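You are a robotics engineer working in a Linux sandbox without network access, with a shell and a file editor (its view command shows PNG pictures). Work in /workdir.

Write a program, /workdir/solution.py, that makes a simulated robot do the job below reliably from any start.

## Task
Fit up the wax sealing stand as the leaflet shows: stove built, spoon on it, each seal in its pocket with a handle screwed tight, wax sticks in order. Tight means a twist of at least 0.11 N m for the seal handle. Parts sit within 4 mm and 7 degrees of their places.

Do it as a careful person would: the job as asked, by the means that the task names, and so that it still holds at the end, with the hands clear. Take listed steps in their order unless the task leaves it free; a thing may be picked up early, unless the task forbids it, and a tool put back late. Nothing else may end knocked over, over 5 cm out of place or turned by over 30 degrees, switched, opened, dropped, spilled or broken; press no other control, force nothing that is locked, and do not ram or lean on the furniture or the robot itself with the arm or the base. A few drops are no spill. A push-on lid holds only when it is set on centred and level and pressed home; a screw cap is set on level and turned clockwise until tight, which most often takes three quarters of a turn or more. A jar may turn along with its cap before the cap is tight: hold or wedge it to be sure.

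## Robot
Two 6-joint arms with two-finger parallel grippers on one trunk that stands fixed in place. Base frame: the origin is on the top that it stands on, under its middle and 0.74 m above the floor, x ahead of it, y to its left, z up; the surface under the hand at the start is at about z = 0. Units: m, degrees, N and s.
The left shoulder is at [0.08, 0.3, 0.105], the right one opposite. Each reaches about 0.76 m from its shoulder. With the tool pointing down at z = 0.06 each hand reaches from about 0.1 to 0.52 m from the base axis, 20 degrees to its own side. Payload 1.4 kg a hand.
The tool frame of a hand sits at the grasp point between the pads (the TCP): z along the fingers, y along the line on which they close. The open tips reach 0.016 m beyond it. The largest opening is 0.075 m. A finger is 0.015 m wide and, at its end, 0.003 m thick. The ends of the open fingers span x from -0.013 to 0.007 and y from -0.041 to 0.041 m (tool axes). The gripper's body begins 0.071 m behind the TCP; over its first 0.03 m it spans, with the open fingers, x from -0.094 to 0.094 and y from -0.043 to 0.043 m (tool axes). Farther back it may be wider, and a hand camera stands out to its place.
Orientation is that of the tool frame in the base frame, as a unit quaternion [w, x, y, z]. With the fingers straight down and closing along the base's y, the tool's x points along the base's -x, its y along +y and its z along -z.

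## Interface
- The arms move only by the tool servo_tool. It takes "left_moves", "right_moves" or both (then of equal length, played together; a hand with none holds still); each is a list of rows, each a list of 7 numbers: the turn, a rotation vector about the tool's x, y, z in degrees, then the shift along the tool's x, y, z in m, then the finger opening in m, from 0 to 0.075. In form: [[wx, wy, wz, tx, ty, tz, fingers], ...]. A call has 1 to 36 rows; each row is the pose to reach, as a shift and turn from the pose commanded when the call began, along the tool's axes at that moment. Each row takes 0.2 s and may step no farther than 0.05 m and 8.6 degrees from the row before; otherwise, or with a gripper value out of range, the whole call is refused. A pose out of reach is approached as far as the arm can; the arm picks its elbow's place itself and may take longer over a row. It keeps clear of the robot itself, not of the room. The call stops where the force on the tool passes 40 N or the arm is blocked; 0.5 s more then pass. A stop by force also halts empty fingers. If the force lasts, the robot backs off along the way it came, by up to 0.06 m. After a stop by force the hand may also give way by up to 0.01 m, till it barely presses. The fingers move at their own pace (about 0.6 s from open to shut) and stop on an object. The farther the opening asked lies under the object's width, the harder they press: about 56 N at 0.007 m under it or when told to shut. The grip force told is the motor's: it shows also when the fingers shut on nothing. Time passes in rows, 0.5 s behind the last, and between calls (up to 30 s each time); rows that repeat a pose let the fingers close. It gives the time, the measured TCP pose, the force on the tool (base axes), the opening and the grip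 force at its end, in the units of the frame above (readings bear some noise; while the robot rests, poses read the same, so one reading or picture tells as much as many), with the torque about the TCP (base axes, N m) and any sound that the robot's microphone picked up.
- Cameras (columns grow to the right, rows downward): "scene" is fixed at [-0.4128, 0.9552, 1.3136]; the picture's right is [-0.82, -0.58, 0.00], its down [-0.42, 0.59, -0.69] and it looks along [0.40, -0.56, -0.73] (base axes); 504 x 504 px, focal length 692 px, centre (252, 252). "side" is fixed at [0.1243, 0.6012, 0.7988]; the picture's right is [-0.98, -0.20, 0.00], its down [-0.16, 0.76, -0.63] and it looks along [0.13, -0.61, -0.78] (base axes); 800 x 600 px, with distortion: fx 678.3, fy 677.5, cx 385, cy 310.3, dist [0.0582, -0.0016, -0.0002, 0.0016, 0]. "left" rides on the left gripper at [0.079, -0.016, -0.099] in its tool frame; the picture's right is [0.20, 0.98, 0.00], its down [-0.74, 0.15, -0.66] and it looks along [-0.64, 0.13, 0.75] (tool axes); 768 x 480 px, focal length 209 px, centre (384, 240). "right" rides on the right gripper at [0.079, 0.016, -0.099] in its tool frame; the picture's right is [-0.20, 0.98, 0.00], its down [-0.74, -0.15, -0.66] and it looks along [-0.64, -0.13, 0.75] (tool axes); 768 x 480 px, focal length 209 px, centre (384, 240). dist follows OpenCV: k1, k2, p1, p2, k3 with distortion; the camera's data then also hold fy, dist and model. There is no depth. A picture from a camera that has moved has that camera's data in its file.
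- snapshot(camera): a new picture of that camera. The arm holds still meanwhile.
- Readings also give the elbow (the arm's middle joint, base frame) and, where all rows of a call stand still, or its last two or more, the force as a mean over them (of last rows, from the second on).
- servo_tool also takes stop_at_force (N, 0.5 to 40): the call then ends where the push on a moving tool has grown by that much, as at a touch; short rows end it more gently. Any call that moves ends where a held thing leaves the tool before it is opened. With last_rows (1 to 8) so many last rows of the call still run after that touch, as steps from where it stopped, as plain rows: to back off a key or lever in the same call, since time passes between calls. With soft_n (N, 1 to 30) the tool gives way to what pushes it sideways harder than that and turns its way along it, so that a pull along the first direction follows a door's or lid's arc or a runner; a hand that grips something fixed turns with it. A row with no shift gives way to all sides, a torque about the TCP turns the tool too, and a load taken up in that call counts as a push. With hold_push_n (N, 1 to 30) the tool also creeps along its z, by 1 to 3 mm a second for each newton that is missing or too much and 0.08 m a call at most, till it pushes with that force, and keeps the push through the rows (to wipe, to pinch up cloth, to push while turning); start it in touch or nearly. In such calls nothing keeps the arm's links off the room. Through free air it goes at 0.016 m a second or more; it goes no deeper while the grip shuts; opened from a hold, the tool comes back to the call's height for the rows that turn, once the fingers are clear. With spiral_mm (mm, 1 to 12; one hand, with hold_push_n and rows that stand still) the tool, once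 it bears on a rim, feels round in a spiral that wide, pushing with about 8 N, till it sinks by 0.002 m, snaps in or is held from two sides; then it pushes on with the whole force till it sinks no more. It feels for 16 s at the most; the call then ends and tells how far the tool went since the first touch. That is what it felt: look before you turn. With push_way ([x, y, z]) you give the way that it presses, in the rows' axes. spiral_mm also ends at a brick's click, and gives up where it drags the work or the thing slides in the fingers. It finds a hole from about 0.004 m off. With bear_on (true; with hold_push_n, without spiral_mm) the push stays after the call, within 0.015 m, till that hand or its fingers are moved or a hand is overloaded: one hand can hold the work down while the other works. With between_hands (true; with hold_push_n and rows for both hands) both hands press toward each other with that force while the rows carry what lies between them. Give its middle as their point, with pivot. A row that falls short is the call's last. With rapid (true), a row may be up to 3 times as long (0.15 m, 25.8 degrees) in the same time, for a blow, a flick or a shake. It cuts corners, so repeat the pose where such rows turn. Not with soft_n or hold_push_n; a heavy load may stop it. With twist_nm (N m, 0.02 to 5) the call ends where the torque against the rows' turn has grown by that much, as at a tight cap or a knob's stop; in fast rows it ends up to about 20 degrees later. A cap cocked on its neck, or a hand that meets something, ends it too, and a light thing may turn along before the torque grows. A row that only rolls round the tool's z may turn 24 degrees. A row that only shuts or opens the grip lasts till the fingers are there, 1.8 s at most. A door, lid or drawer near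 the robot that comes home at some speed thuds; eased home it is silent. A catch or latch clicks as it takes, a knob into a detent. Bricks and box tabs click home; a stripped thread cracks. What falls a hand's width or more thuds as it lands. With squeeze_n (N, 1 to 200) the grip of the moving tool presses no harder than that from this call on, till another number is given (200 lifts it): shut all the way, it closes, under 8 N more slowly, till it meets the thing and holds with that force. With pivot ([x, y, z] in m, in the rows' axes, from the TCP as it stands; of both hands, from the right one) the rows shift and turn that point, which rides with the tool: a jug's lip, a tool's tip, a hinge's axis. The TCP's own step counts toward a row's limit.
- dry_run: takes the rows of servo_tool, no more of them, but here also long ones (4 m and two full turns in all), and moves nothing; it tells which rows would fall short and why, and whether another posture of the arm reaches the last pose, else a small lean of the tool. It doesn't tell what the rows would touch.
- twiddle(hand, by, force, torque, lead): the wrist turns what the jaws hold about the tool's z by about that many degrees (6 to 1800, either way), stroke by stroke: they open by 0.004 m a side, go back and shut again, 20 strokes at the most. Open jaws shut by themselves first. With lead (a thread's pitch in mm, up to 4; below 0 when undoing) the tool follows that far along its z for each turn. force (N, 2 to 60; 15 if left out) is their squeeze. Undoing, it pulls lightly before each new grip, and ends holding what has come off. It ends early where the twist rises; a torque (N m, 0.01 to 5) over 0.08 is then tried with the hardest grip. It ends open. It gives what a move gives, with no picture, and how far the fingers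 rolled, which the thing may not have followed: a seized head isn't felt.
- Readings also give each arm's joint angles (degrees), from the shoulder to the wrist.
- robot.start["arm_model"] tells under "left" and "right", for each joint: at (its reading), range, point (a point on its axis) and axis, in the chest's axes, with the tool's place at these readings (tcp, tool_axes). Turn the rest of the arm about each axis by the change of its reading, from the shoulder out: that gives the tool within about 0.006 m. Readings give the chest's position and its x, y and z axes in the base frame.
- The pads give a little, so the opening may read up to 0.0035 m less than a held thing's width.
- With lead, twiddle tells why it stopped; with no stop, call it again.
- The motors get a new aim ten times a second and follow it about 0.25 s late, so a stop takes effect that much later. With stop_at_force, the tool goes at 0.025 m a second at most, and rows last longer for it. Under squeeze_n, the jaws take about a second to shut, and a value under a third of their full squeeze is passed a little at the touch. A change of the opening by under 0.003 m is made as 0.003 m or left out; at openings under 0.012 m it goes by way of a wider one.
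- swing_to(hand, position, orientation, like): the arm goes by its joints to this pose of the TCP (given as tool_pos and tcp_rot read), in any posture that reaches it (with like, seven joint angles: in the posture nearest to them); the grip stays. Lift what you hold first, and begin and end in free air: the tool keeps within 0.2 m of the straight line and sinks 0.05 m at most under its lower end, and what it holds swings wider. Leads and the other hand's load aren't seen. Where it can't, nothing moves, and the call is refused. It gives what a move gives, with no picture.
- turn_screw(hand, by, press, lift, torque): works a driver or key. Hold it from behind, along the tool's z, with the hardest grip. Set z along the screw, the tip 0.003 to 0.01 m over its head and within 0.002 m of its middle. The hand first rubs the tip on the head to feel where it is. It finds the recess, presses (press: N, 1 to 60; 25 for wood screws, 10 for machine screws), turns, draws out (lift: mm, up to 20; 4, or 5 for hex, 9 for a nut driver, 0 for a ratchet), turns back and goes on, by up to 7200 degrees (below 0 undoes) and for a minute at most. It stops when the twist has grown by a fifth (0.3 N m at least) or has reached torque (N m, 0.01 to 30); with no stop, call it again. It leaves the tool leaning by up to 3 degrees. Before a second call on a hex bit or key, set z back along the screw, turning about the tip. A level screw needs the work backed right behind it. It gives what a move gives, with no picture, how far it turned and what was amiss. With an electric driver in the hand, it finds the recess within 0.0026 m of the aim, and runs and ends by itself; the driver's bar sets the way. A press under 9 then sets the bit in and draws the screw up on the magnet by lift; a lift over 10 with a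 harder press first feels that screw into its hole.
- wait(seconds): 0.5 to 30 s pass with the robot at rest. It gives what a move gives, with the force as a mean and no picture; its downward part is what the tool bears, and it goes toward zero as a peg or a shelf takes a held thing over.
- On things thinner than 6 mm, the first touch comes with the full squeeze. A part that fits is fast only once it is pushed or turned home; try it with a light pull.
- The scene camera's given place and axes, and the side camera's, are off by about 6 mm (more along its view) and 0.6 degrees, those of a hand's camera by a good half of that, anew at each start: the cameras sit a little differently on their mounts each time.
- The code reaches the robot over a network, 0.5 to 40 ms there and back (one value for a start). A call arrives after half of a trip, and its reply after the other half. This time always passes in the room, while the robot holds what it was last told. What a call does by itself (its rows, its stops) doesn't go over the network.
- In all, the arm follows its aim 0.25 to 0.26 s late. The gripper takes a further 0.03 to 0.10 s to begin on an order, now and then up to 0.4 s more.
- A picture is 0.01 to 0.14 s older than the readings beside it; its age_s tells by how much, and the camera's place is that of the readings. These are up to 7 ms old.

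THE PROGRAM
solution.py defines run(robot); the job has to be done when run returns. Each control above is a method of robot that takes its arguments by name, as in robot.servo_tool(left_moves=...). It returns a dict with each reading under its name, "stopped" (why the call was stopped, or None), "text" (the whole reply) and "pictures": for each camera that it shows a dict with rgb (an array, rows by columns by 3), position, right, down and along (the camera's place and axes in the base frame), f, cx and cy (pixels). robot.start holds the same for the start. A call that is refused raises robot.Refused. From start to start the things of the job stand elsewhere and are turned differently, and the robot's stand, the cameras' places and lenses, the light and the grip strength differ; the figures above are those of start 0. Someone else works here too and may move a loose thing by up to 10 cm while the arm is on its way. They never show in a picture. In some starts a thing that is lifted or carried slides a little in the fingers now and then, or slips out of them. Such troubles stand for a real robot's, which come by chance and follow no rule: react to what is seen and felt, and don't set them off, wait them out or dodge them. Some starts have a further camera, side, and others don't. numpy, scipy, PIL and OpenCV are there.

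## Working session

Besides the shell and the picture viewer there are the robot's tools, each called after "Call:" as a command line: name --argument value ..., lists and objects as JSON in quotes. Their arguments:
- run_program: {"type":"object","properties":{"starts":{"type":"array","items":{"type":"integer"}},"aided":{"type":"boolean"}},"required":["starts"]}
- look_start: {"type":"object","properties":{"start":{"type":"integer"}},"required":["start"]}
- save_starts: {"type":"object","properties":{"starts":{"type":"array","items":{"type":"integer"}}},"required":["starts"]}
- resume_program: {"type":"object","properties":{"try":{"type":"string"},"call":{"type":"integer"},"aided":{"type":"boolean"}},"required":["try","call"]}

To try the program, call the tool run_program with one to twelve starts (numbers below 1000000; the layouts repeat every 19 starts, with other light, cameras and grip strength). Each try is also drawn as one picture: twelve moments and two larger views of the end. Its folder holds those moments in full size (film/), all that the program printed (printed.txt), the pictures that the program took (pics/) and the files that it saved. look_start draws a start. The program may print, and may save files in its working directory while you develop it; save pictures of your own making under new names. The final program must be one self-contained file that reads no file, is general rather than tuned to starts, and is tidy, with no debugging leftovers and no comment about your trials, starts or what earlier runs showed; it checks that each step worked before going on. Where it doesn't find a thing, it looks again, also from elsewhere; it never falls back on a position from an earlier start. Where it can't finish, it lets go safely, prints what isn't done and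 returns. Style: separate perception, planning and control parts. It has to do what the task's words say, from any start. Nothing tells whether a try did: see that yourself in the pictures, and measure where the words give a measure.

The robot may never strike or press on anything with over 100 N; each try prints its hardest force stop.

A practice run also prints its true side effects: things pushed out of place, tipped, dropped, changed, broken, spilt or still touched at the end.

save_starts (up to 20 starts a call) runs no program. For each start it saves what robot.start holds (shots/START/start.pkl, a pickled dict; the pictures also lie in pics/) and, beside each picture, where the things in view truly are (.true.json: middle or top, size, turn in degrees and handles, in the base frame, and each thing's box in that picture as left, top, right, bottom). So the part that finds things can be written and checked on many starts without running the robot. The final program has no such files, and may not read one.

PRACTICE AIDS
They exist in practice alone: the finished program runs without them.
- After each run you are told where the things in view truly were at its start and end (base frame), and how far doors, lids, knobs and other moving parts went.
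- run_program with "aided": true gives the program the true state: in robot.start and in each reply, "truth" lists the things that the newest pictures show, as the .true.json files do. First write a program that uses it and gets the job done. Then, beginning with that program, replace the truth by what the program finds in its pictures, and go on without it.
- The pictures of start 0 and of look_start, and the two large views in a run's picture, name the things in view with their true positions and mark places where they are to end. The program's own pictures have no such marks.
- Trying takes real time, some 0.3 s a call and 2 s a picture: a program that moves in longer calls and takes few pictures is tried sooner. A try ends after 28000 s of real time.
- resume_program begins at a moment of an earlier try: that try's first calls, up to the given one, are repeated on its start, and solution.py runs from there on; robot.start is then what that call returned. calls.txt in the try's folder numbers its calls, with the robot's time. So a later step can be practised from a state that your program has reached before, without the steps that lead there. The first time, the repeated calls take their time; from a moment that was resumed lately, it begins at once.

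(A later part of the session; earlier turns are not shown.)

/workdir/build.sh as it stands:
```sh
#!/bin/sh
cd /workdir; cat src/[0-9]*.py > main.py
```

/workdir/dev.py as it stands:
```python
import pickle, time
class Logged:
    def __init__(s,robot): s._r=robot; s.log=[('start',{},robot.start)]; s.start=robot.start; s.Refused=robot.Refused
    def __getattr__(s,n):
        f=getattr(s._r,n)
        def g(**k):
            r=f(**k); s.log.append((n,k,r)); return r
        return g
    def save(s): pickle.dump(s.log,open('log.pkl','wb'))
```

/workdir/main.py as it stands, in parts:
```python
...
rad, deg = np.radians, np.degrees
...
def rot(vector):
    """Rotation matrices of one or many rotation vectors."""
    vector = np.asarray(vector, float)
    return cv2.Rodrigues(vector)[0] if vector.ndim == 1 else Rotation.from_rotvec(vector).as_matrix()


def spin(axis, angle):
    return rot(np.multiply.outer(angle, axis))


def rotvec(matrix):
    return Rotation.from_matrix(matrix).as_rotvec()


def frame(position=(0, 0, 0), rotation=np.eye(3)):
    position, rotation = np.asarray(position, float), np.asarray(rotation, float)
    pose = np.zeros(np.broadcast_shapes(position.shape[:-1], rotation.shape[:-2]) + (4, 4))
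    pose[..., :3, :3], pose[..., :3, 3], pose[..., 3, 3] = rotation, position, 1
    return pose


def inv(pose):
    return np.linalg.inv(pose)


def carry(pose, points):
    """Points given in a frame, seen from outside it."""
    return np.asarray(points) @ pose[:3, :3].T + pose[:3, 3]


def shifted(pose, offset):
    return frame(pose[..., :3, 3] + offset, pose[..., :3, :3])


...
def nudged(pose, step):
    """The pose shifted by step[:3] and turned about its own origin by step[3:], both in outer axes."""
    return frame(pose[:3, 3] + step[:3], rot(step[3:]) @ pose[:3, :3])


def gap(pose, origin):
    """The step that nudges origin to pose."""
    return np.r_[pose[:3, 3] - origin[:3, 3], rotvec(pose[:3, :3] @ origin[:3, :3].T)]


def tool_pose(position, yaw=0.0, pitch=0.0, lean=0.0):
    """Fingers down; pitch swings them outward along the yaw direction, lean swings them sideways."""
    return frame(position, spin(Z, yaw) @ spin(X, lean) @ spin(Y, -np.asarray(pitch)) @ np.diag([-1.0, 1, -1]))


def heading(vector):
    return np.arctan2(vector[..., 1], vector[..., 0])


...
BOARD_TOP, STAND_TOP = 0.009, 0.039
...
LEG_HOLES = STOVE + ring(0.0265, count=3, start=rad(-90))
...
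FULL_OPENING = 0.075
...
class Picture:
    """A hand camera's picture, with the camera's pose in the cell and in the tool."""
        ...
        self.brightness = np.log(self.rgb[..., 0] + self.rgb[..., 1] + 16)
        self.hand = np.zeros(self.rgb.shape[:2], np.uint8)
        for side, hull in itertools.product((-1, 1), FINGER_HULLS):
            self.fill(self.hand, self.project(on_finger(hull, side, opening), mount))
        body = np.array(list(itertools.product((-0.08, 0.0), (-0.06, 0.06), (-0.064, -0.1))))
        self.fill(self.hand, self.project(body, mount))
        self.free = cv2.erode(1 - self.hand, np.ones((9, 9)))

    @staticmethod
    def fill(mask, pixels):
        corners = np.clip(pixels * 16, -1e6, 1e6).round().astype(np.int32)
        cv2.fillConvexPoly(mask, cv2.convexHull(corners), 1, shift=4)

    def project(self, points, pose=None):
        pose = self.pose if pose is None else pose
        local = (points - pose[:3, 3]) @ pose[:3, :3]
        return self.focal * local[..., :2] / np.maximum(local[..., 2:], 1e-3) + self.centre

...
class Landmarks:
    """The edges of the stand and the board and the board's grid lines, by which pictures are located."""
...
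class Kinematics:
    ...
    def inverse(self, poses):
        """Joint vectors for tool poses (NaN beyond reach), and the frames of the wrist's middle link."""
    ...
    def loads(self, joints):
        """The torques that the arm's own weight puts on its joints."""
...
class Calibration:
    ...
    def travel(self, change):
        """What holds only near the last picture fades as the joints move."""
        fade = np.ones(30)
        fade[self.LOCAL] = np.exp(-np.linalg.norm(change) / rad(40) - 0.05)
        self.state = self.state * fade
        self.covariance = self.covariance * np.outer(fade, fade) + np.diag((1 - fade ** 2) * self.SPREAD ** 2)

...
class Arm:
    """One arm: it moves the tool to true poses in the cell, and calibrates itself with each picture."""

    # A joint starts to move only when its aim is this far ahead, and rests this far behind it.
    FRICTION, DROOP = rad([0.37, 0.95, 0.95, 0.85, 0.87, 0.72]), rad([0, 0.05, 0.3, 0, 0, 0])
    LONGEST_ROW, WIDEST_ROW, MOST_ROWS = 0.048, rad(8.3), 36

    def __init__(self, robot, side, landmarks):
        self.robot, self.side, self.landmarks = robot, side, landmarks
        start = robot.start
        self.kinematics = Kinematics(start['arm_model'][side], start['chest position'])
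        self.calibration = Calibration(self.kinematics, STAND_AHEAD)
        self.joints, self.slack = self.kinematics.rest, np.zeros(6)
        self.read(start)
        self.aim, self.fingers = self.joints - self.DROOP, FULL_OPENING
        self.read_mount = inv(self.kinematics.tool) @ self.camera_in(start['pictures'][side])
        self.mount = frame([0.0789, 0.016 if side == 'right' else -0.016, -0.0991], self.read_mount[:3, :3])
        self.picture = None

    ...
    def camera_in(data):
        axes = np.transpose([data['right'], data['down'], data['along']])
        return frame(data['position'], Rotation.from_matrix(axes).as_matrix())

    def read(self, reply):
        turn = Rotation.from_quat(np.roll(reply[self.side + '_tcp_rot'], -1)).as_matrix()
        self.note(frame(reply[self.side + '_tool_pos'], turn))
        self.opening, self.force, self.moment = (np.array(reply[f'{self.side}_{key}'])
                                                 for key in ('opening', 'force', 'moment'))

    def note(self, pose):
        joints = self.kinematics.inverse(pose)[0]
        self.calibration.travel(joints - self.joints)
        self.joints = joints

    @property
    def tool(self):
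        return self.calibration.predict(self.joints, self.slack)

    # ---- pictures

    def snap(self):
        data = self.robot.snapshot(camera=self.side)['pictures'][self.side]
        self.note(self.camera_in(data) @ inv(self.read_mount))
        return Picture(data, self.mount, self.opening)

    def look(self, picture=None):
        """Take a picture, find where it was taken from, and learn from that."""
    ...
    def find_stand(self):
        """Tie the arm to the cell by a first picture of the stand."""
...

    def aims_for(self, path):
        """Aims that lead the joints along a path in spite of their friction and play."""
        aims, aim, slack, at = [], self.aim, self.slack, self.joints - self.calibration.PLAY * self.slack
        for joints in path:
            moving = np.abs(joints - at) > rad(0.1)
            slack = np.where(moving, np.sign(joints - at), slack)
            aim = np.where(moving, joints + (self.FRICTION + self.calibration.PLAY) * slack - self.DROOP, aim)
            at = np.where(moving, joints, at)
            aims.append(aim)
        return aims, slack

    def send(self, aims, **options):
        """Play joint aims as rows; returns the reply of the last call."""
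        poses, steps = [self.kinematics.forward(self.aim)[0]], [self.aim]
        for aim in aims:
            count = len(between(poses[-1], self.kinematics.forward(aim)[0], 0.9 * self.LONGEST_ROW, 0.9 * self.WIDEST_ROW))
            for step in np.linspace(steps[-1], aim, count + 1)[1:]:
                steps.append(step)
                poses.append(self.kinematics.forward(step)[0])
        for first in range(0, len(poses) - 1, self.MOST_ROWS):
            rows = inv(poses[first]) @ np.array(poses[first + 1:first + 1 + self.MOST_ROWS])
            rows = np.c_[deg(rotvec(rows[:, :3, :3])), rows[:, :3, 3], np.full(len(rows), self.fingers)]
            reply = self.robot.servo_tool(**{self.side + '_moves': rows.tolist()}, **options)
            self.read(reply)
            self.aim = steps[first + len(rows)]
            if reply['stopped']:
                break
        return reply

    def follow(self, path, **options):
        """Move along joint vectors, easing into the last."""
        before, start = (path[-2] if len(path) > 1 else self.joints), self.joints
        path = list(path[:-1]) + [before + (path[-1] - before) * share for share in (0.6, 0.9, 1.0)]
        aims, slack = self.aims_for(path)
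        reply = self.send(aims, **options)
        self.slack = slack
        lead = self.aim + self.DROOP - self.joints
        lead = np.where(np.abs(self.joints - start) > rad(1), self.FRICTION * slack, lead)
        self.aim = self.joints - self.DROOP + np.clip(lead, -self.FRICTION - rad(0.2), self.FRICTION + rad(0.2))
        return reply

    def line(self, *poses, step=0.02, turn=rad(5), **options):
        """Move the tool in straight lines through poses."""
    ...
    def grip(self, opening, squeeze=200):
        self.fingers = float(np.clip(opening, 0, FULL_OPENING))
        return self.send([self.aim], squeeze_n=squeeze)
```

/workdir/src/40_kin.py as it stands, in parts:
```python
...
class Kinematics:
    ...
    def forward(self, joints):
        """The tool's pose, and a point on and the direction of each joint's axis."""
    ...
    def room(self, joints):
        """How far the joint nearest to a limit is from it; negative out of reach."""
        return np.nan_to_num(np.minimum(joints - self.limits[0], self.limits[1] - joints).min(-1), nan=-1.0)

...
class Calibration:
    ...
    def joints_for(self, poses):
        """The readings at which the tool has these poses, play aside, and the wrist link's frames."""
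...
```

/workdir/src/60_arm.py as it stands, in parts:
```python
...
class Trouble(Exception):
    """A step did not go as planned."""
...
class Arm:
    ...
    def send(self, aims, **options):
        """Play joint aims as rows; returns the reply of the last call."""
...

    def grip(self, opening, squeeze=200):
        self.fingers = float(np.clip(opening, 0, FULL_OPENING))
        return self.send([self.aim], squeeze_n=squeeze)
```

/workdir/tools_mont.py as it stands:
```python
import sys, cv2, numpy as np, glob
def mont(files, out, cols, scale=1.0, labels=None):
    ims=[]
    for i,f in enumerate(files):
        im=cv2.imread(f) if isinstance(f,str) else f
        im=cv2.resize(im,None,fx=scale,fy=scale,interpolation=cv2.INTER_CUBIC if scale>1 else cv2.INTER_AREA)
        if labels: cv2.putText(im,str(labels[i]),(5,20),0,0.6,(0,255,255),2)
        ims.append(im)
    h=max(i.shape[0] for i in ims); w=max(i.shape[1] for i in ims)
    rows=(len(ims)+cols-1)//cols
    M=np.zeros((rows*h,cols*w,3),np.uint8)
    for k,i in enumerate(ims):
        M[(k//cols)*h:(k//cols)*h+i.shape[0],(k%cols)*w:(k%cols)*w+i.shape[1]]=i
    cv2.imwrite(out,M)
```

```bash
cd /workdir; python - <<'EOF'
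s=open('src/60_arm.py').read()
s=s.replace('''    # A joint starts to move only when its aim is this far ahead, and rests this far behind it.
    FRICTION, DROOP = rad([0.37, 0.95, 0.95, 0.85, 0.87, 0.72]), rad([0, 0.05, 0.3, 0, 0, 0])
''','''    # The joints are springs toward their aims, with a friction that grows with their load.
    STIFFNESS, FRICTION, LOAD_FRICTION = np.array([80, 80, 80, 10, 10, 10]), [0.5, 0.25, 0.36, 0.075, 0.11, 0.12], 0.19
''')
s=s.replace('''        self.aim, self.fingers = self.joints - self.DROOP, FULL_OPENING
        self.read_mount = inv(self.kinematics.tool) @ self.camera_in(start['pictures'][side])
        self.mount = frame([0.0789, 0.016 if side == 'right' else -0.016, -0.0991], self.read_mount[:3, :3])
''','''        self.aim, self.fingers = self.joints, FULL_OPENING
        axes = np.transpose([start['pictures'][side][key] for key in ('right', 'down', 'along')])
        self.mount = frame([0.0789, 0.016 if side == 'right' else -0.016, -0.0991],
                           rot(rotvec(self.kinematics.tool[:3, :3].T @ axes)))
''')
a=s.index("    @staticmethod\n    def camera_in"); b=s.index("    @property\n    def tool")
s=s[:a]+'''    def read(self, reply):
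        turn = Rotation.from_quat(np.roll(reply[self.side + '_tcp_rot'], -1)).as_matrix()
        joints = self.kinematics.inverse(frame(reply[self.side + '_tool_pos'], turn))[0]
        self.calibration.travel(joints - self.joints)
        self.joints = joints
        self.opening, self.force, self.moment = (np.array(reply[f'{self.side}_{key}'])
                                                 for key in ('opening', 'force', 'moment'))

'''+s[b:]
s=s.replace('''        data = self.robot.snapshot(camera=self.side)['pictures'][self.side]
        self.note(self.camera_in(data) @ inv(self.read_mount))
        return Picture(data, self.mount, self.opening)
''','''        return Picture(self.robot.snapshot(camera=self.side)['pictures'][self.side], self.mount, self.opening)
''')
a=s.index("    def aims_for"); b=s.index("    def send")
s=s[:a]+'''    def lag(self, joints):
        """How far a moving joint trails its aim."""
        return (self.FRICTION + self.LOAD_FRICTION * np.abs(self.kinematics.loads(joints))) / self.STIFFNESS

    def aims_for(self, path):
        """Aims that lead the joints along a path in spite of their friction and play."""
        aims, aim, slack, at = [], self.aim, self.slack, self.joints - self.calibration.PLAY * self.slack
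        for joints in path:
            moving = np.abs(joints - at) > rad(0.08)
            slack = np.where(moving, np.sign(joints - at), slack)
            lag = np.maximum(self.lag(joints), (self.aim - self.joints) * slack * (np.abs(joints - self.joints) < rad(1)))
            aim = np.where(moving, joints + (lag + self.calibration.PLAY) * slack, aim)
            at = np.where(moving, joints, at)
            aims.append(aim)
        return aims, slack

'''+s[b:]
s=s.replace('''        lead = self.aim + self.DROOP - self.joints
        lead = np.where(np.abs(self.joints - start) > rad(1), self.FRICTION * slack, lead)
        self.aim = self.joints - self.DROOP + np.clip(lead, -self.FRICTION - rad(0.2), self.FRICTION + rad(0.2))
''','''        lag, lead = self.lag(self.joints), self.aim - self.joints
        lead += np.where(np.abs(self.joints - start) > rad(1), 0.7 * (lag * slack - lead), 0)
        self.aim = self.joints + np.clip(lead, -lag - rad(0.4), lag + rad(0.4))
''')
open('src/60_arm.py','w').write(s)
EOF
./build.sh
cat > xp.py <<'EOF'
"""helpers for experiments"""
import sys,time,pickle,traceback
from main import *
from dev import Logged
np.set_printoptions(suppress=True,precision=2,linewidth=200)
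LOG=[]
def say(*a):
    with open('my.txt','a') as f: print(*a,file=f)
def fmt(g): return f'{g[:3]*1e3} {deg(g[3:])}'
def view(a,x,y,z,roll=0,pitch=0):
    return tool_pose([x,y,z],heading(np.array([x,y])-a.calibration.state[:2])+rad(roll),rad(pitch))
def anchor(a):
    sg=1 if a.side=='left' else -1
    a.line(view(a,-0.05,sg*0.29,0.17,0,5),view(a,-0.06,sg*0.13,0.17,sg*10,5),step=.03)
    assert a.find_stand()
    for v in [(-.04,sg*.04,.15,sg*40,20),(-.1,sg*.08,.14,-sg*20,5),(-.02,sg*.1,.14,sg*10,25)]:
        try: a.line(view(a,*v),step=.03,turn=rad(6));a.look()
        except Trouble: say('unreachable',v)
def settle(a,T,tol=.001,n=4):
    for k in range(n):
        a.line(T);a.look();e=gap(a.tool,T);say('   settle',fmt(e))
        if np.linalg.norm(e[:3])<tol: break
def truth(robot,name,near=None):
    S=np.array([t['centre'] for t in robot.start['truth'] if t['name']=='sealing stand'][0])*[1,1,0]
    for n,k,r in robot.log[::-1]:
        c=[t for t in r.get('truth',[]) if t['name']==name]
        if c:
            t=min(c,key=lambda t:np.linalg.norm((t['centre']-S)[:2]-near[:2])) if near is not None else c[0]
            return np.array(t['centre'])-S,t['yaw'],t['tilt']
def wrapped(go):
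    def run(robot):
        robot=Logged(robot)
        try: go(robot)
        except Exception: say(traceback.format_exc())
        finally: robot.save()
    return run
EOF
cat > solution.py <<'EOF'
import sys; sys.path.insert(0,'/workdir')
from xp import *
@wrapped
def run(robot):
    lm=Landmarks(); a=Arm(robot,'left',lm); anchor(a)
    a.grip(.03)
    for (lx,hole) in zip((.06,.015,-.03),LEG_HOLES[[1,0,2]]):
        pitch=20
        G=view(a,lx,.2,.062,0,pitch); G=tool_pose(G[:3,3],rad(-10),rad(pitch))
        a.line(shifted(G,[0,0,.07]),step=.03); settle(a,shifted(G,[0,0,.035]),.002,2); settle(a,G)
        say('truth',truth(robot,'stove leg',G[:3,3]))
        r=a.grip(0,20);a.look();say('grip',a.opening,r['left_gripper_force'],fmt(gap(a.tool,G)),truth(robot,'stove leg',G[:3,3]))
        held=inv(a.tool)@frame([lx,.2,.009])
        a.line(shifted(G,[0,0,.035]),shifted(G,[0,0,.1]));a.look();say('lifted',truth(robot,'stove leg',G[:3,3]),(a.tool@held)[:3,3]+[0,0,.0345])
        az=heading(hole-a.calibration.state[:2])
        tip=frame([*hole,STAND_TOP+.004],spin(Z,az-rad(-10)));P=tip@inv(held)
        a.line(shifted(P,[0,0,.06]),step=.03); settle(a,P)
        say('above',truth(robot,'stove leg',P[:3,3]),(a.tool@held)[:3,3]+[0,0,.0345])
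        way=a.tool[:3,:3].T@-Z
        r=robot.servo_tool(left_moves=[[0,0,0,0,0,0,0]]*4,hold_push_n=8,spiral_mm=5,push_way=way.tolist())
        say(r['text'][:420],'...',r['text'][-500:]);a.read(r);a.aim=a.joints;a.look()
        say('after',truth(robot,'stove leg',P[:3,3]),fmt(gap(a.tool@held,tip)))
        a.grip(.02);a.look();say('opened',truth(robot,'stove leg',P[:3,3]),fmt(gap(a.tool@held,tip)))
        a.line(shifted(P,[0,0,.05]));a.look();say('left',truth(robot,'stove leg',P[:3,3]),fmt(gap(a.tool,shifted(P,[0,0,.05]))))
        a.grip(.03)
EOF
```

```text
(no output)
```

Call:
run_program --starts '[0,14]' --aided true

```text
start 0: the program ran to its end; ended at 135 s after 90 calls; force stops 0; side effects: none; picture: runs/007_start0/film.png
truly, at the start (base frame, m): tea light middle [0.249, 0.32, 0.016], turned -78.0 degrees; stove leg middle [0.327, 0.19, 0.044], turned -90.0 degrees; stove leg middle [0.372, 0.19, 0.044], turned -90.0 degrees; stove leg middle [0.417, 0.19, 0.044], turned -90.0 degrees; stove plate middle [0.158, 0.071, 0.013], turned -123.0 degrees; melting spoon middle [0.125, -0.116, 0.011], turned -111.0 degrees; square seal middle [0.294, -0.182, 0.023], turned 8.0 degrees; hexagon seal middle [0.448, -0.206, 0.023], turned 130.0 degrees; oval seal middle [0.285, -0.228, 0.023], turned 86.0 degrees; sealing wax stick middle [0.372, 0.255, 0.054], turned -90.0 degrees; sealing wax stick middle [0.417, 0.255, 0.054], turned -90.0 degrees; sealing wax stick middle [0.327, 0.255, 0.054], turned -90.0 degrees; seal handle middle [0.424, -0.344, 0.02], turned 30.0 degrees; seal handle middle [0.47, -0.294, 0.016], turned -48.0 degrees; seal handle middle [0.265, -0.371, 0.02], turned -54.0 degrees; sealing stand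 middle [0.357, -0.01, 0.051], turned -90.0 degrees
truly, at the end (base frame, m): tea light middle [0.249, 0.32, 0.016], turned -78.0 degrees; stove leg middle [0.336, 0.062, 0.043], turned -129.0 degrees; stove leg middle [0.383, 0.004, 0.054], turned -122.0 degrees; stove leg middle [0.378, 0.069, 0.043], turned 69.0 degrees; stove plate middle [0.158, 0.071, 0.013], turned -123.0 degrees; melting spoon middle [0.125, -0.116, 0.011], turned -111.0 degrees; square seal middle [0.294, -0.182, 0.023], turned 7.0 degrees; hexagon seal middle [0.448, -0.206, 0.023], turned 130.0 degrees; oval seal middle [0.285, -0.228, 0.023], turned 86.0 degrees; sealing wax stick middle [0.372, 0.255, 0.054], turned -90.0 degrees; sealing wax stick middle [0.417, 0.255, 0.054], turned -90.0 degrees; sealing wax stick middle [0.327, 0.255, 0.054], turned -90.0 degrees; seal handle middle [0.424, -0.344, 0.02], turned 30.0 degrees; seal handle middle [0.47, -0.294, 0.016], turned -52.0 degrees; seal handle middle [0.266, -0.372, 0.02], turned -54.0 degrees; sealing stand middle [0.357, -0.01, 0.051], turned -90.0 degrees

start 14: the program ran to its end; ended at 24 s after 20 calls; force stops 0; side effects: ws leg2 is still touched; picture: runs/007_start14/film.png
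truly, at the start (base frame, m): tea light middle [0.176, 0.056, 0.014], turned 31.0 degrees; stove leg middle [0.377, 0.14, 0.044], turned -90.0 degrees; stove leg middle [0.422, 0.14, 0.044], turned -90.0 degrees; stove leg middle [0.467, 0.14, 0.044], turned -90.0 degrees; stove plate middle [0.245, -0.291, 0.013], turned -123.0 degrees; melting spoon middle [0.173, -0.123, 0.007], turned -94.0 degrees; square seal middle [0.325, -0.267, 0.023], turned -104.0 degrees; hexagon seal middle [0.298, -0.219, 0.023], turned -88.0 degrees; oval seal middle [0.481, -0.283, 0.023], turned 63.0 degrees; sealing wax stick middle [0.422, 0.205, 0.054], turned -90.0 degrees; sealing wax stick middle [0.467, 0.205, 0.054], turned -90.0 degrees; sealing wax stick middle [0.377, 0.205, 0.054], turned -90.0 degrees; seal handle middle [0.315, -0.363, 0.02], turned -158.0 degrees; seal handle middle [0.312, -0.421, 0.02], turned -79.0 degrees; seal handle middle [0.467, -0.391, 0.02], turned -63.0 degrees; sealing stand middle [0.407, -0.06, 0.051], turned -90.0 degrees
truly, at the end (base frame, m): tea light middle [0.176, 0.056, 0.014], turned 31.0 degrees; stove leg middle [0.377, 0.14, 0.044], turned -90.0 degrees; stove leg middle [0.422, 0.14, 0.044], turned -90.0 degrees; stove leg middle [0.469, 0.143, 0.147], turned -89.0 degrees; stove plate middle [0.245, -0.291, 0.013], turned -123.0 degrees; melting spoon middle [0.173, -0.123, 0.007], turned -94.0 degrees; square seal middle [0.325, -0.267, 0.023], turned -104.0 degrees; hexagon seal middle [0.298, -0.219, 0.023], turned -88.0 degrees; oval seal middle [0.481, -0.283, 0.023], turned 63.0 degrees; sealing wax stick middle [0.422, 0.205, 0.054], turned -90.0 degrees; sealing wax stick middle [0.467, 0.205, 0.054],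 turned -90.0 degrees; sealing wax stick middle [0.377, 0.205, 0.054], turned -90.0 degrees; seal handle middle [0.315, -0.363, 0.02], turned -158.0 degrees; seal handle middle [0.312, -0.421, 0.02], turned -79.0 degrees; seal handle middle [0.467, -0.391, 0.02], turned -63.0 degrees; wax sealing stand leaflet middle [0.626, -0.036, 0.133], turned -91.0 degrees
```

```bash
cd /workdir; cat runs/007_start0/my.txt
```

```text
   settle [-0.96  0.67 -0.22] [0.16 0.19 0.22]
   settle [ 0.2   0.36 -1.21] [0.02 0.2  0.23]
   settle [-0.16 -0.04  0.01] [-0.24 -0.27  0.19]
truth (array([0.06, 0.2 , 0.04]), -90.0, 0)
grip 0.0067 32.9 [-0.21  0.13 -0.12] [-0.29 -0.34  0.19] (array([0.06, 0.2 , 0.04]), -90.0, 0)
lifted (array([0.06, 0.2 , 0.14]), -90.0, 0) [0.06 0.2  0.14]
   settle [ 1.4   1.01 -0.11] [-0.18 -0.08  0.06]
   settle [0.03 1.18 0.7 ] [-0.08  0.14  0.32]
   settle [ 0.71 -0.22  2.55] [-0.22 -0.11  0.09]
   settle [ 0.85 -1.42  0.51] [-0.08 -0.53 -0.27]
above (array([0.05, 0.05, 0.08]), -116.0, 1) [0.05 0.05 0.08]
time_s: 48.4
left_tool_pos: [0.4066, 0.0464, 0.0855]
left_tcp_rot: [0.25, 0.315, 0.913, -0.069]
left_force: [1.6, -1.3, 8.5]
left_mean force: [-0.42, 0.57, 7.42]
left_moment: [0.01, -0.11, 0.05]
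left_opening: 0.0067
left_gripper_force: 33.4
left_joint angles: [36.8, 17.3, 0.0, 95.9, 36.8, 91.1, -1.7]
left_elbow: [0.139, 0.2411, 0.3571]
right_tool_pos: [0.3981, -0.295, 0.1249]
right_tcp_rot: [-0.005, 0.003, 1.0, 0.005 ... 3, 1.0, 0.005]
right_force: [-0.2, -0.6, -0.6]
right_mean force: [0.05, 0.03, -0.03]
right_moment: [0.0, 0.01, 0.01]
right_opening: 0.0749
right_gripper_force: 0.1
right_joint angles: [0.5, 25.4, 0.0, 73.6, 81.6, 89.4, 0.8]
right_elbow: [0.193, -0.299, 0.3441]
left joints allow a turn about the tool's z of: [120.0, -120.0]
the left tool went since the first touch: [-0.0012, 0.0, -0.0005]
chest position: [0.0, -0.0003, 0.1049]
chest axes: [[1.0, 0.0, 0.0001], [0.0, 1.0, 0.0], [-0.0001, 0.0, 1.0]]
after (array([0.05, 0.05, 0.07]), -116.0, 12) [ 8.59 -4.43 -4.43] [ -4.66 -10.64   0.02]
opened (array([0.03, 0.08, 0.04]), 67.0, 90) [-21.01  13.21 -26.38] [-1.32 -4.76 -0.64]
left (array([0.02, 0.08, 0.04]), 69.0, 90) [-21.39  16.04 -34.11] [ 4.24  8.32 -0.12]
   settle [-0.79  0.76 -0.61] [ 0.22  0.82 -0.05]
   settle [ 0.11  0.68 -1.85] [-0.01  0.34 -0.02]
   settle [-0.29 -1.04 -1.88] [-0.   -0.    0.01]
   settle [1.08 2.94 0.8 ] [-0.03 -0.4   0.05]
   settle [-1.07  0.2   0.92] [ 0.08  0.06 -0.26]
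truth (array([0.02, 0.2 , 0.04]), -90.0, 0)
grip 0.0067 40.4 [-0.96 -0.14  1.09] [-0.06  0.06 -0.04] (array([0.02, 0.2 , 0.04]), -90.0, 0)
lifted (array([0.02, 0.2 , 0.14]), -90.0, 0) [0.02 0.2  0.14]
   settle [-0.9  -0.22  2.3 ] [-0.   -0.11  0.07]
   settle [ 1.29 -0.8  -2.65] [ 0.07 -0.05 -0.14]
   settle [-0.8   1.08 -3.75] [0.38 0.42 0.02]
   settle [-1.09  0.79 -1.85] [0.26 0.48 0.13]
above (array([0.02, 0.01, 0.08]), -122.0, 1) [0.02 0.01 0.08]
time_s: 93.1
left_tool_pos: [0.3815, 0.0045, 0.0693]
left_tcp_rot: [0.16, 0.358, 0.918, -0.064]
left_force: [0.2, 2.5, 9.0]
left_mean force: [-1.5, 2.07, 7.18]
left_moment: [0.15, 0.08, 0.0]
left_opening: 0.0067
left_gripper_force: 40.6
left_joint angles: [42.5, 28.4, 0.0, 81.6, 50.2, 89.7, -0.1]
left_elbow: [0.167, 0.202, 0.3368]
right_tool_pos: [0.3981, -0.2951, 0.125]
right_tcp_rot: [-0.005, 0.003, 1.0, 0.005]
rig ...  1.0, 0.005]
right_force: [0.0, 0.3, 0.5]
right_mean force: [-0.01, 0.01, 0.0]
right_moment: [-0.01, 0.0, -0.03]
right_opening: 0.0749
right_gripper_force: 0.0
right_joint angles: [0.5, 25.4, 0.0, 73.6, 81.6, 89.4, 0.8]
right_elbow: [0.193, -0.299, 0.3441]
left joints allow a turn about the tool's z of: [120.0, -120.0]
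the left tool went since the first touch: [-0.0006, -0.0009, -0.0001]
chest position: [0.0, -0.0003, 0.1049]
chest axes: [[1.0, 0.0, 0.0001], [0.0, 1.0, 0.0], [-0.0001, 0.0, 1.0]]
after (array([0.03, 0.01, 0.05]), -120.0, 2) [ -0.92  -1.44 -24.55] [-0.13 -1.79  0.92]
opened (array([0.03, 0.01, 0.05]), -120.0, 2) [ -0.13  -9.43 -31.45] [-1.33 -2.16  1.  ]
left (array([0.03, 0.01, 0.05]), -122.0, 0) [ -5.31 -13.81 -20.71] [-1.66  0.89 -0.82]
   settle [-0.16  0.1   1.02] [-0.08  0.02  0.06]
   settle [-0.51  0.15  0.52] [ 0.03 -0.38 -0.21]
truth (array([-0.03,  0.2 ,  0.04]), -90.0, 0)
grip 0.0067 41.0 [ 0.12 -0.17 -0.7 ] [ 0.2  -0.4  -0.28] (array([-0.03,  0.2 ,  0.04]), -90.0, 0)
lifted (array([-0.03,  0.2 ,  0.14]), -90.0, 1) [-0.03  0.2   0.14]
   settle [-0.28 -0.42 -1.94] [ 0.24  0.36 -0.26]
   settle [-0.03  0.23 -3.96] [ 0.14  0.29 -0.11]
   settle [0.24 0.03 0.38] [-0.18  0.01  0.29]
above (array([0.  , 0.05, 0.08]), -120.0, 0) [0.   0.05 0.08]
time_s: 131.3
left_tool_pos: [0.3605, 0.0432, 0.0868]
left_tcp_rot: [0.208, 0.339, 0.915, -0.064]
left_force: [1.5, 1.2, 9.8]
left_mean force: [-1.17, 0.84, 7.5]
left_moment: [0.11, -0.03, -0.03]
left_opening: 0.0067
left_gripper_force: 41.5
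left_joint angles: [41.2, 14.0, 0.0, 98.4, 42.5, 91.6, 0.1]
left_elbow: [0.123, 0.2451, 0.361]
right_tool_pos: [0.398, -0.2951, 0.125]
right_tcp_rot: [-0.005, 0.003, 1.0, 0.005]
 ... 003, 1.0, 0.005]
right_force: [0.3, 1.2, -0.3]
right_mean force: [0.07, 0.03, 0.03]
right_moment: [0.0, 0.03, -0.01]
right_opening: 0.0749
right_gripper_force: 0.1
right_joint angles: [0.5, 25.4, 0.0, 73.6, 81.6, 89.4, 0.8]
right_elbow: [0.193, -0.299, 0.3441]
left joints allow a turn about the tool's z of: [120.0, -120.0]
the left tool went since the first touch: [-0.0006, -0.0015, 0.0]
chest position: [0.0, -0.0003, 0.1049]
chest axes: [[1.0, 0.0, 0.0001], [0.0, 1.0, 0.0], [-0.0001, 0.0, 1.0]]
after (array([0.  , 0.05, 0.07]), -118.0, 7) [ 4.26 -4.29 -4.18] [-2.57 -6.14  1.35]
opened (array([-0.02,  0.07,  0.04]), -129.0, 90) [ -8.55  -1.03 -18.71] [-1.7  -3.63  1.68]
left (array([-0.02,  0.07,  0.04]), -129.0, 90) [-14.62   0.32 -25.67] [ 1.71  4.57 -0.13]
```

```bash
cd /workdir; cat runs/007_start0/calls.txt | cut -c1-90 | sed -n 14,40p; python -c "
from tools_mont import *
fs=sorted(glob.glob('runs/007_start0/pics/0*_left.png'))
fs=fs[7:19]
mont([cv2.imread(f)[100:260,280:480] for f in fs],'tmp/a.png',4,2.2,[f[-12:] for f in fs])
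"; tail -5 runs/007_start14/my.txt
```

```text
14 17.2 s snapshot
15 18.4 s servo_tool
16 18.4 s snapshot
17 20.6 s servo_tool
18 20.6 s snapshot
19 22.8 s servo_tool
20 22.8 s snapshot
21 24.9 s servo_tool
22 26.7 s servo_tool
23 26.7 s snapshot
24 27.9 s servo_tool
25 27.9 s snapshot
26 29.1 s servo_tool
27 29.1 s snapshot
28 30.2 s servo_tool
29 30.3 s snapshot
30 48.4 s servo_tool
31 48.5 s snapshot
32 49.4 s servo_tool
33 49.4 s snapshot
34 51.6 s servo_tool
35 51.6 s snapshot
36 52.6 s servo_tool
37 54.7 s servo_tool
38 56.0 s servo_tool
39 56.1 s snapshot
40 57.4 s servo_tool
    ~~~~~~^^^^^^^^^^^^^^^^^^^^^^^^^^^^^^^
  File "/workdir/main.py", line 620, in line
    raise Trouble('a pose is out of reach')
main.Trouble: a pose is out of reach
```

View /workdir/tmp/a.png

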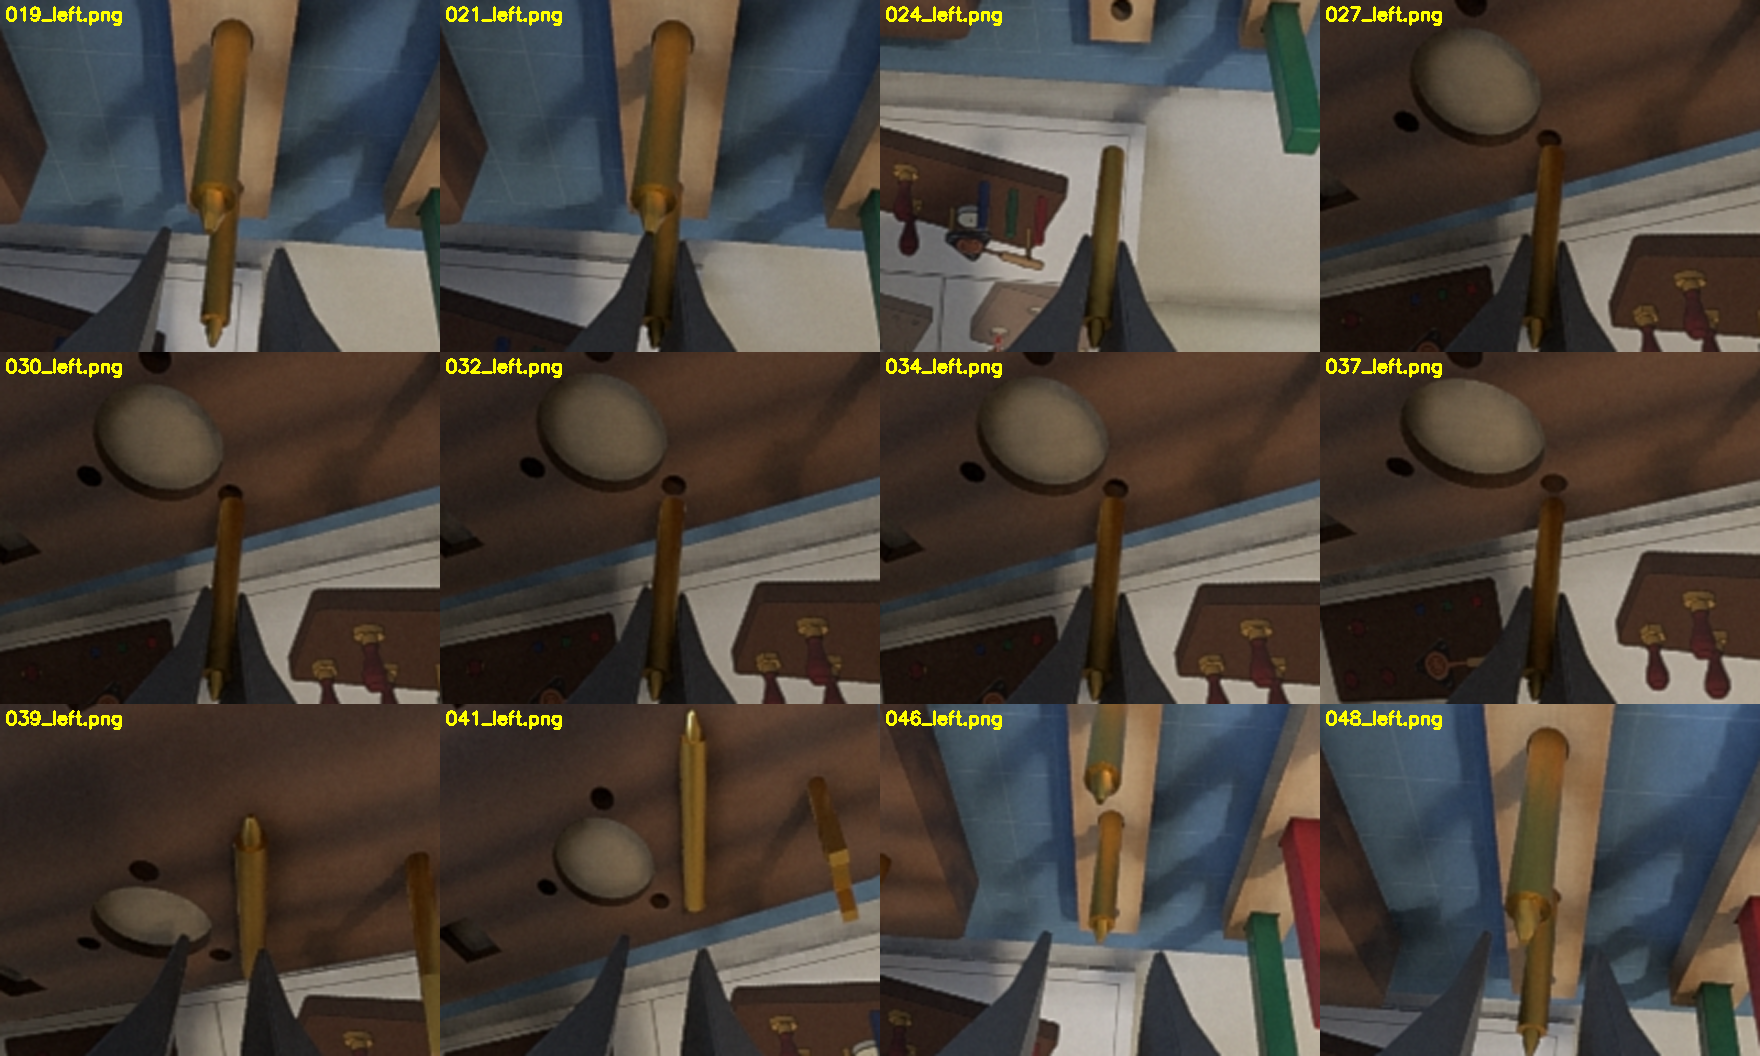

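```bash
cd /workdir; python - <<'EOF'
s=open('src/60_arm.py').read()
s=s.replace('''    def lag(self, joints):
        """How far a moving joint trails its aim."""
        return (self.FRICTION + self.LOAD_FRICTION * np.abs(self.kinematics.loads(joints))) / self.STIFFNESS
''','''    def lag(self, joints, torques=0):
        """How far a moving joint trails its aim."""
        return (self.FRICTION + self.LOAD_FRICTION * np.abs(self.kinematics.loads(joints) - torques)) / self.STIFFNESS
''')
s=s.replace('''    def grip(self''','''    def press(self, stroke, point, **options):
        """Move in touch. The stroke lists tool poses, each with the force to exert at a point of the tool."""
        poses, forces = (np.array(column) for column in zip(*stroke))
        path = self.calibration.joints_for(poses)[0]
        if self.kinematics.room(path).min() < 0:
            raise Trouble('a pose is out of reach')
        aims, at = [], path[0]
        for joints, force in zip(path[1:], forces[1:]):
            tool, points, axes = self.kinematics.forward(joints)
            torques = np.cross(axes, carry(tool, point) - points) @ force
            moving = np.abs(joints - at) > rad(0.05)
            self.slack, at = np.where(moving, np.sign(joints - at), self.slack), np.where(moving, joints, at)
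            aims.append(joints + torques / self.STIFFNESS + (self.lag(joints, torques) + self.calibration.PLAY) * self.slack)
        return self.send(aims, **options)

    def grip(self''')
open('src/60_arm.py','w').write(s)
EOF
./build.sh
cat >> xp.py <<'EOF'
def ramp(a,b,n):
    g=gap(b[0],a[0]);return [(nudged(a[0],g*k/n),a[1]+(b[1]-a[1])*k/n) for k in range(0,n+1)]
EOF
sed -i 's/precision=2/precision=1/' xp.py
cat > solution.py <<'EOF'
import sys; sys.path.insert(0,'/workdir')
from xp import *
@wrapped
def run(robot):
    lm=Landmarks(); a=Arm(robot,'left',lm); anchor(a)
    rng=np.random.default_rng(1)
    a.grip(.03)
    lx=-.03;hole=LEG_HOLES[2]
    G=tool_pose([lx,.2,.062],rad(-10),rad(20))
    a.line(shifted(G,[0,0,.06]),step=.03); settle(a,shifted(G,[0,0,.035]),.002,2); settle(a,G)
    r=a.grip(0,40);a.look()
    held=inv(a.tool)@frame([lx,.2,.009]);pt=held[:3,3]
    a.line(shifted(G,[0,0,.035]),shifted(G,[0,0,.06]))
    az=heading(hole-a.calibration.state[:2]);home=frame([*hole,STAND_TOP],spin(Z,az-rad(-10)))
    a.line(shifted(home@inv(held),[0,0,.04]));a.look()
    # annealing test
    for k in range(8):
        T=shifted(home@inv(held),np.r_[rng.normal(size=2)*.003,.02]);a.line(T);e0=gap(a.tool,T)
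        q=a.calibration.joints_for(T)[0];b=a.lag(q)*[1,1,-1,1,1,1];aims=[]
        for i,amp in enumerate([1.6,1.45,1.3,1.2,1.1,1.0,.9,.8,.7]): aims+=[q+b*amp*(-1)**i]*2
        a.send(aims+[q]);a.slack=a.slack*0;e1=gap(a.tool,T);dq=deg(a.joints-q);a.look()
        say('anneal',fmt(e0),'|',fmt(e1),np.round(dq*100),'|',fmt(gap(a.tool,T)))
    for trial in range(16):
        th=rad([10,15][trial//8]);ua=az+np.pi/2*(trial%4);u=np.r_[np.cos(ua),np.sin(ua),0];v=np.cross(Z,u)
        N,F=(2.5,2.5) if trial%8<4 else (4,4)
        err=v*.001*(1 if rng.random()<.5 else -1)
        def P(du,z,t): return frame(home[:3,3]+u*du+Z*z+err,rot(v*t)@home[:3,:3])@inv(held)
        def rep(n,look=True):
            if look:a.look()
            g=gap(a.tool@held,home);say('   ',n,np.array([g[:3]@u,g[:3]@v,g[2]])*1e3,deg(np.array([g[3:]@v,g[3:]@u,g[5]])),a.force)
        try:
            a.line(P(-.002,.006,th));a.look();a.line(P(-.002,.004,th));say('trial',trial,deg(th),trial%4,N,F,err@v*1e3);rep('hover')
            s0=(a.tool,0*Z);s1=(P(-.002,0,th),0*Z);s2=(P(-.002,0,th),-N*Z);s3=(P(.001,-.001,th),-N*Z+F*u);s4=(P(.001,-.003,0),-N*Z+F*u*.5);s5=(P(0,-.01,0),-N*Z)
            a.press(ramp(s0,s1,2)+ramp(s1,s2,2)[1:],pt);rep('touch')
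            a.press(ramp(s2,s3,6),pt);rep('slide')
            a.press(ramp(s3,s4,6),pt);rep('up   ')
            a.press(ramp(s4,s5,4),pt);rep('down ')
            T=a.tool;a.press(ramp((T,-N*Z),(T,0*Z),2)+ramp((T,0*Z),(shifted(T,[0,0,.02]),0*Z),4)[1:],pt)
            a.line(P(0,.02,0));a.look();say('    truth',truth(robot,'stove leg',a.tool[:3,3]),fmt(gap(a.tool@held,home)))
        except Trouble as e: say('trial',trial,e)
EOF
```

```text
(no output)
```

Call:
run_program --starts '[0,14]' --aided true

```text
start 0: the program ran to its end; ended at 264 s after 289 calls; force stops 0; side effects: ws leg0 is still touched; picture: runs/008_start0/film.png
truly, at the start (base frame, m): tea light middle [0.249, 0.32, 0.016], turned -78.0 degrees; stove leg middle [0.327, 0.19, 0.044], turned -90.0 degrees; stove leg middle [0.372, 0.19, 0.044], turned -90.0 degrees; stove leg middle [0.417, 0.19, 0.044], turned -90.0 degrees; stove plate middle [0.158, 0.071, 0.013], turned -123.0 degrees; melting spoon middle [0.125, -0.116, 0.011], turned -111.0 degrees; square seal middle [0.294, -0.182, 0.023], turned 8.0 degrees; hexagon seal middle [0.448, -0.206, 0.023], turned 130.0 degrees; oval seal middle [0.285, -0.228, 0.023], turned 86.0 degrees; sealing wax stick middle [0.372, 0.255, 0.054], turned -90.0 degrees; sealing wax stick middle [0.417, 0.255, 0.054], turned -90.0 degrees; sealing wax stick middle [0.327, 0.255, 0.054], turned -90.0 degrees; seal handle middle [0.424, -0.344, 0.02], turned 30.0 degrees; seal handle middle [0.47, -0.294, 0.016], turned -48.0 degrees; seal handle middle [0.265, -0.371, 0.02], turned -54.0 degrees; sealing stand middle [0.357, -0.01, 0.051], turned -90.0 degrees
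truly, at the end (base frame, m): tea light middle [0.249, 0.32, 0.016], turned -78.0 degrees; stove leg middle [0.361, 0.044, 0.092], turned -116.0 degrees; stove leg middle [0.372, 0.19, 0.044], turned -90.0 degrees; stove leg middle [0.417, 0.19, 0.044], turned -90.0 degrees; stove plate middle [0.158, 0.072, 0.013], turned -123.0 degrees; melting spoon middle [0.125, -0.116, 0.011], turned -110.0 degrees; square seal middle [0.294, -0.182, 0.023], turned 8.0 degrees; hexagon seal middle [0.448, -0.206, 0.023], turned 130.0 degrees; oval seal middle [0.285, -0.228, 0.023], turned 86.0 degrees; sealing wax stick middle [0.372, 0.255, 0.054], turned -90.0 degrees; sealing wax stick middle [0.417, 0.255, 0.054], turned -90.0 degrees; sealing wax stick middle [0.327, 0.255, 0.054], turned -90.0 degrees; seal handle middle [0.424, -0.344, 0.02], turned 30.0 degrees; seal handle middle [0.47, -0.294, 0.016], turned -52.0 degrees; seal handle middle [0.265, -0.371, 0.02], turned -54.0 degrees; sealing stand middle [0.356, -0.009, 0.051], turned -90.0 degrees

start 14: the program ran to its end; ended at 216 s after 229 calls; force stops 0; side effects: ws leg0 is still touched; picture: runs/008_start14/film.png
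truly, at the start (base frame, m): tea light middle [0.176, 0.056, 0.014], turned 31.0 degrees; stove leg middle [0.377, 0.14, 0.044], turned -90.0 degrees; stove leg middle [0.422, 0.14, 0.044], turned -90.0 degrees; stove leg middle [0.467, 0.14, 0.044], turned -90.0 degrees; stove plate middle [0.245, -0.291, 0.013], turned -123.0 degrees; melting spoon middle [0.173, -0.123, 0.007], turned -94.0 degrees; square seal middle [0.325, -0.267, 0.023], turned -104.0 degrees; hexagon seal middle [0.298, -0.219, 0.023], turned -88.0 degrees; oval seal middle [0.481, -0.283, 0.023], turned 63.0 degrees; sealing wax stick middle [0.422, 0.205, 0.054], turned -90.0 degrees; sealing wax stick middle [0.467, 0.205, 0.054], turned -90.0 degrees; sealing wax stick middle [0.377, 0.205, 0.054], turned -90.0 degrees; seal handle middle [0.315, -0.363, 0.02], turned -158.0 degrees; seal handle middle [0.312, -0.421, 0.02], turned -79.0 degrees; seal handle middle [0.467, -0.391, 0.02], turned -63.0 degrees; sealing stand middle [0.407, -0.06, 0.051], turned -90.0 degrees
truly, at the end (base frame, m): tea light middle [0.175, 0.056, 0.014], turned 31.0 degrees; stove leg middle [0.411, -0.005, 0.092], turned -119.0 degrees; stove leg middle [0.422, 0.14, 0.044], turned -90.0 degrees; stove leg middle [0.467, 0.14, 0.044], turned -90.0 degrees; stove plate middle [0.245, -0.291, 0.013], turned -123.0 degrees; melting spoon middle [0.173, -0.123, 0.007], turned -94.0 degrees; square seal middle [0.325, -0.267, 0.023], turned -104.0 degrees; hexagon seal middle [0.298, -0.219, 0.023], turned -88.0 degrees; oval seal middle [0.481, -0.283, 0.023], turned 64.0 degrees; sealing wax stick middle [0.422, 0.205, 0.054], turned -90.0 degrees; sealing wax stick middle [0.467, 0.205, 0.054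], turned -90.0 degrees; sealing wax stick middle [0.377, 0.205, 0.054], turned -90.0 degrees; seal handle middle [0.315, -0.364, 0.02], turned -158.0 degrees; seal handle middle [0.312, -0.421, 0.02], turned -79.0 degrees; seal handle middle [0.467, -0.391, 0.02], turned -63.0 degrees; sealing stand middle [0.405, -0.059, 0.051], turned -89.0 degrees
```

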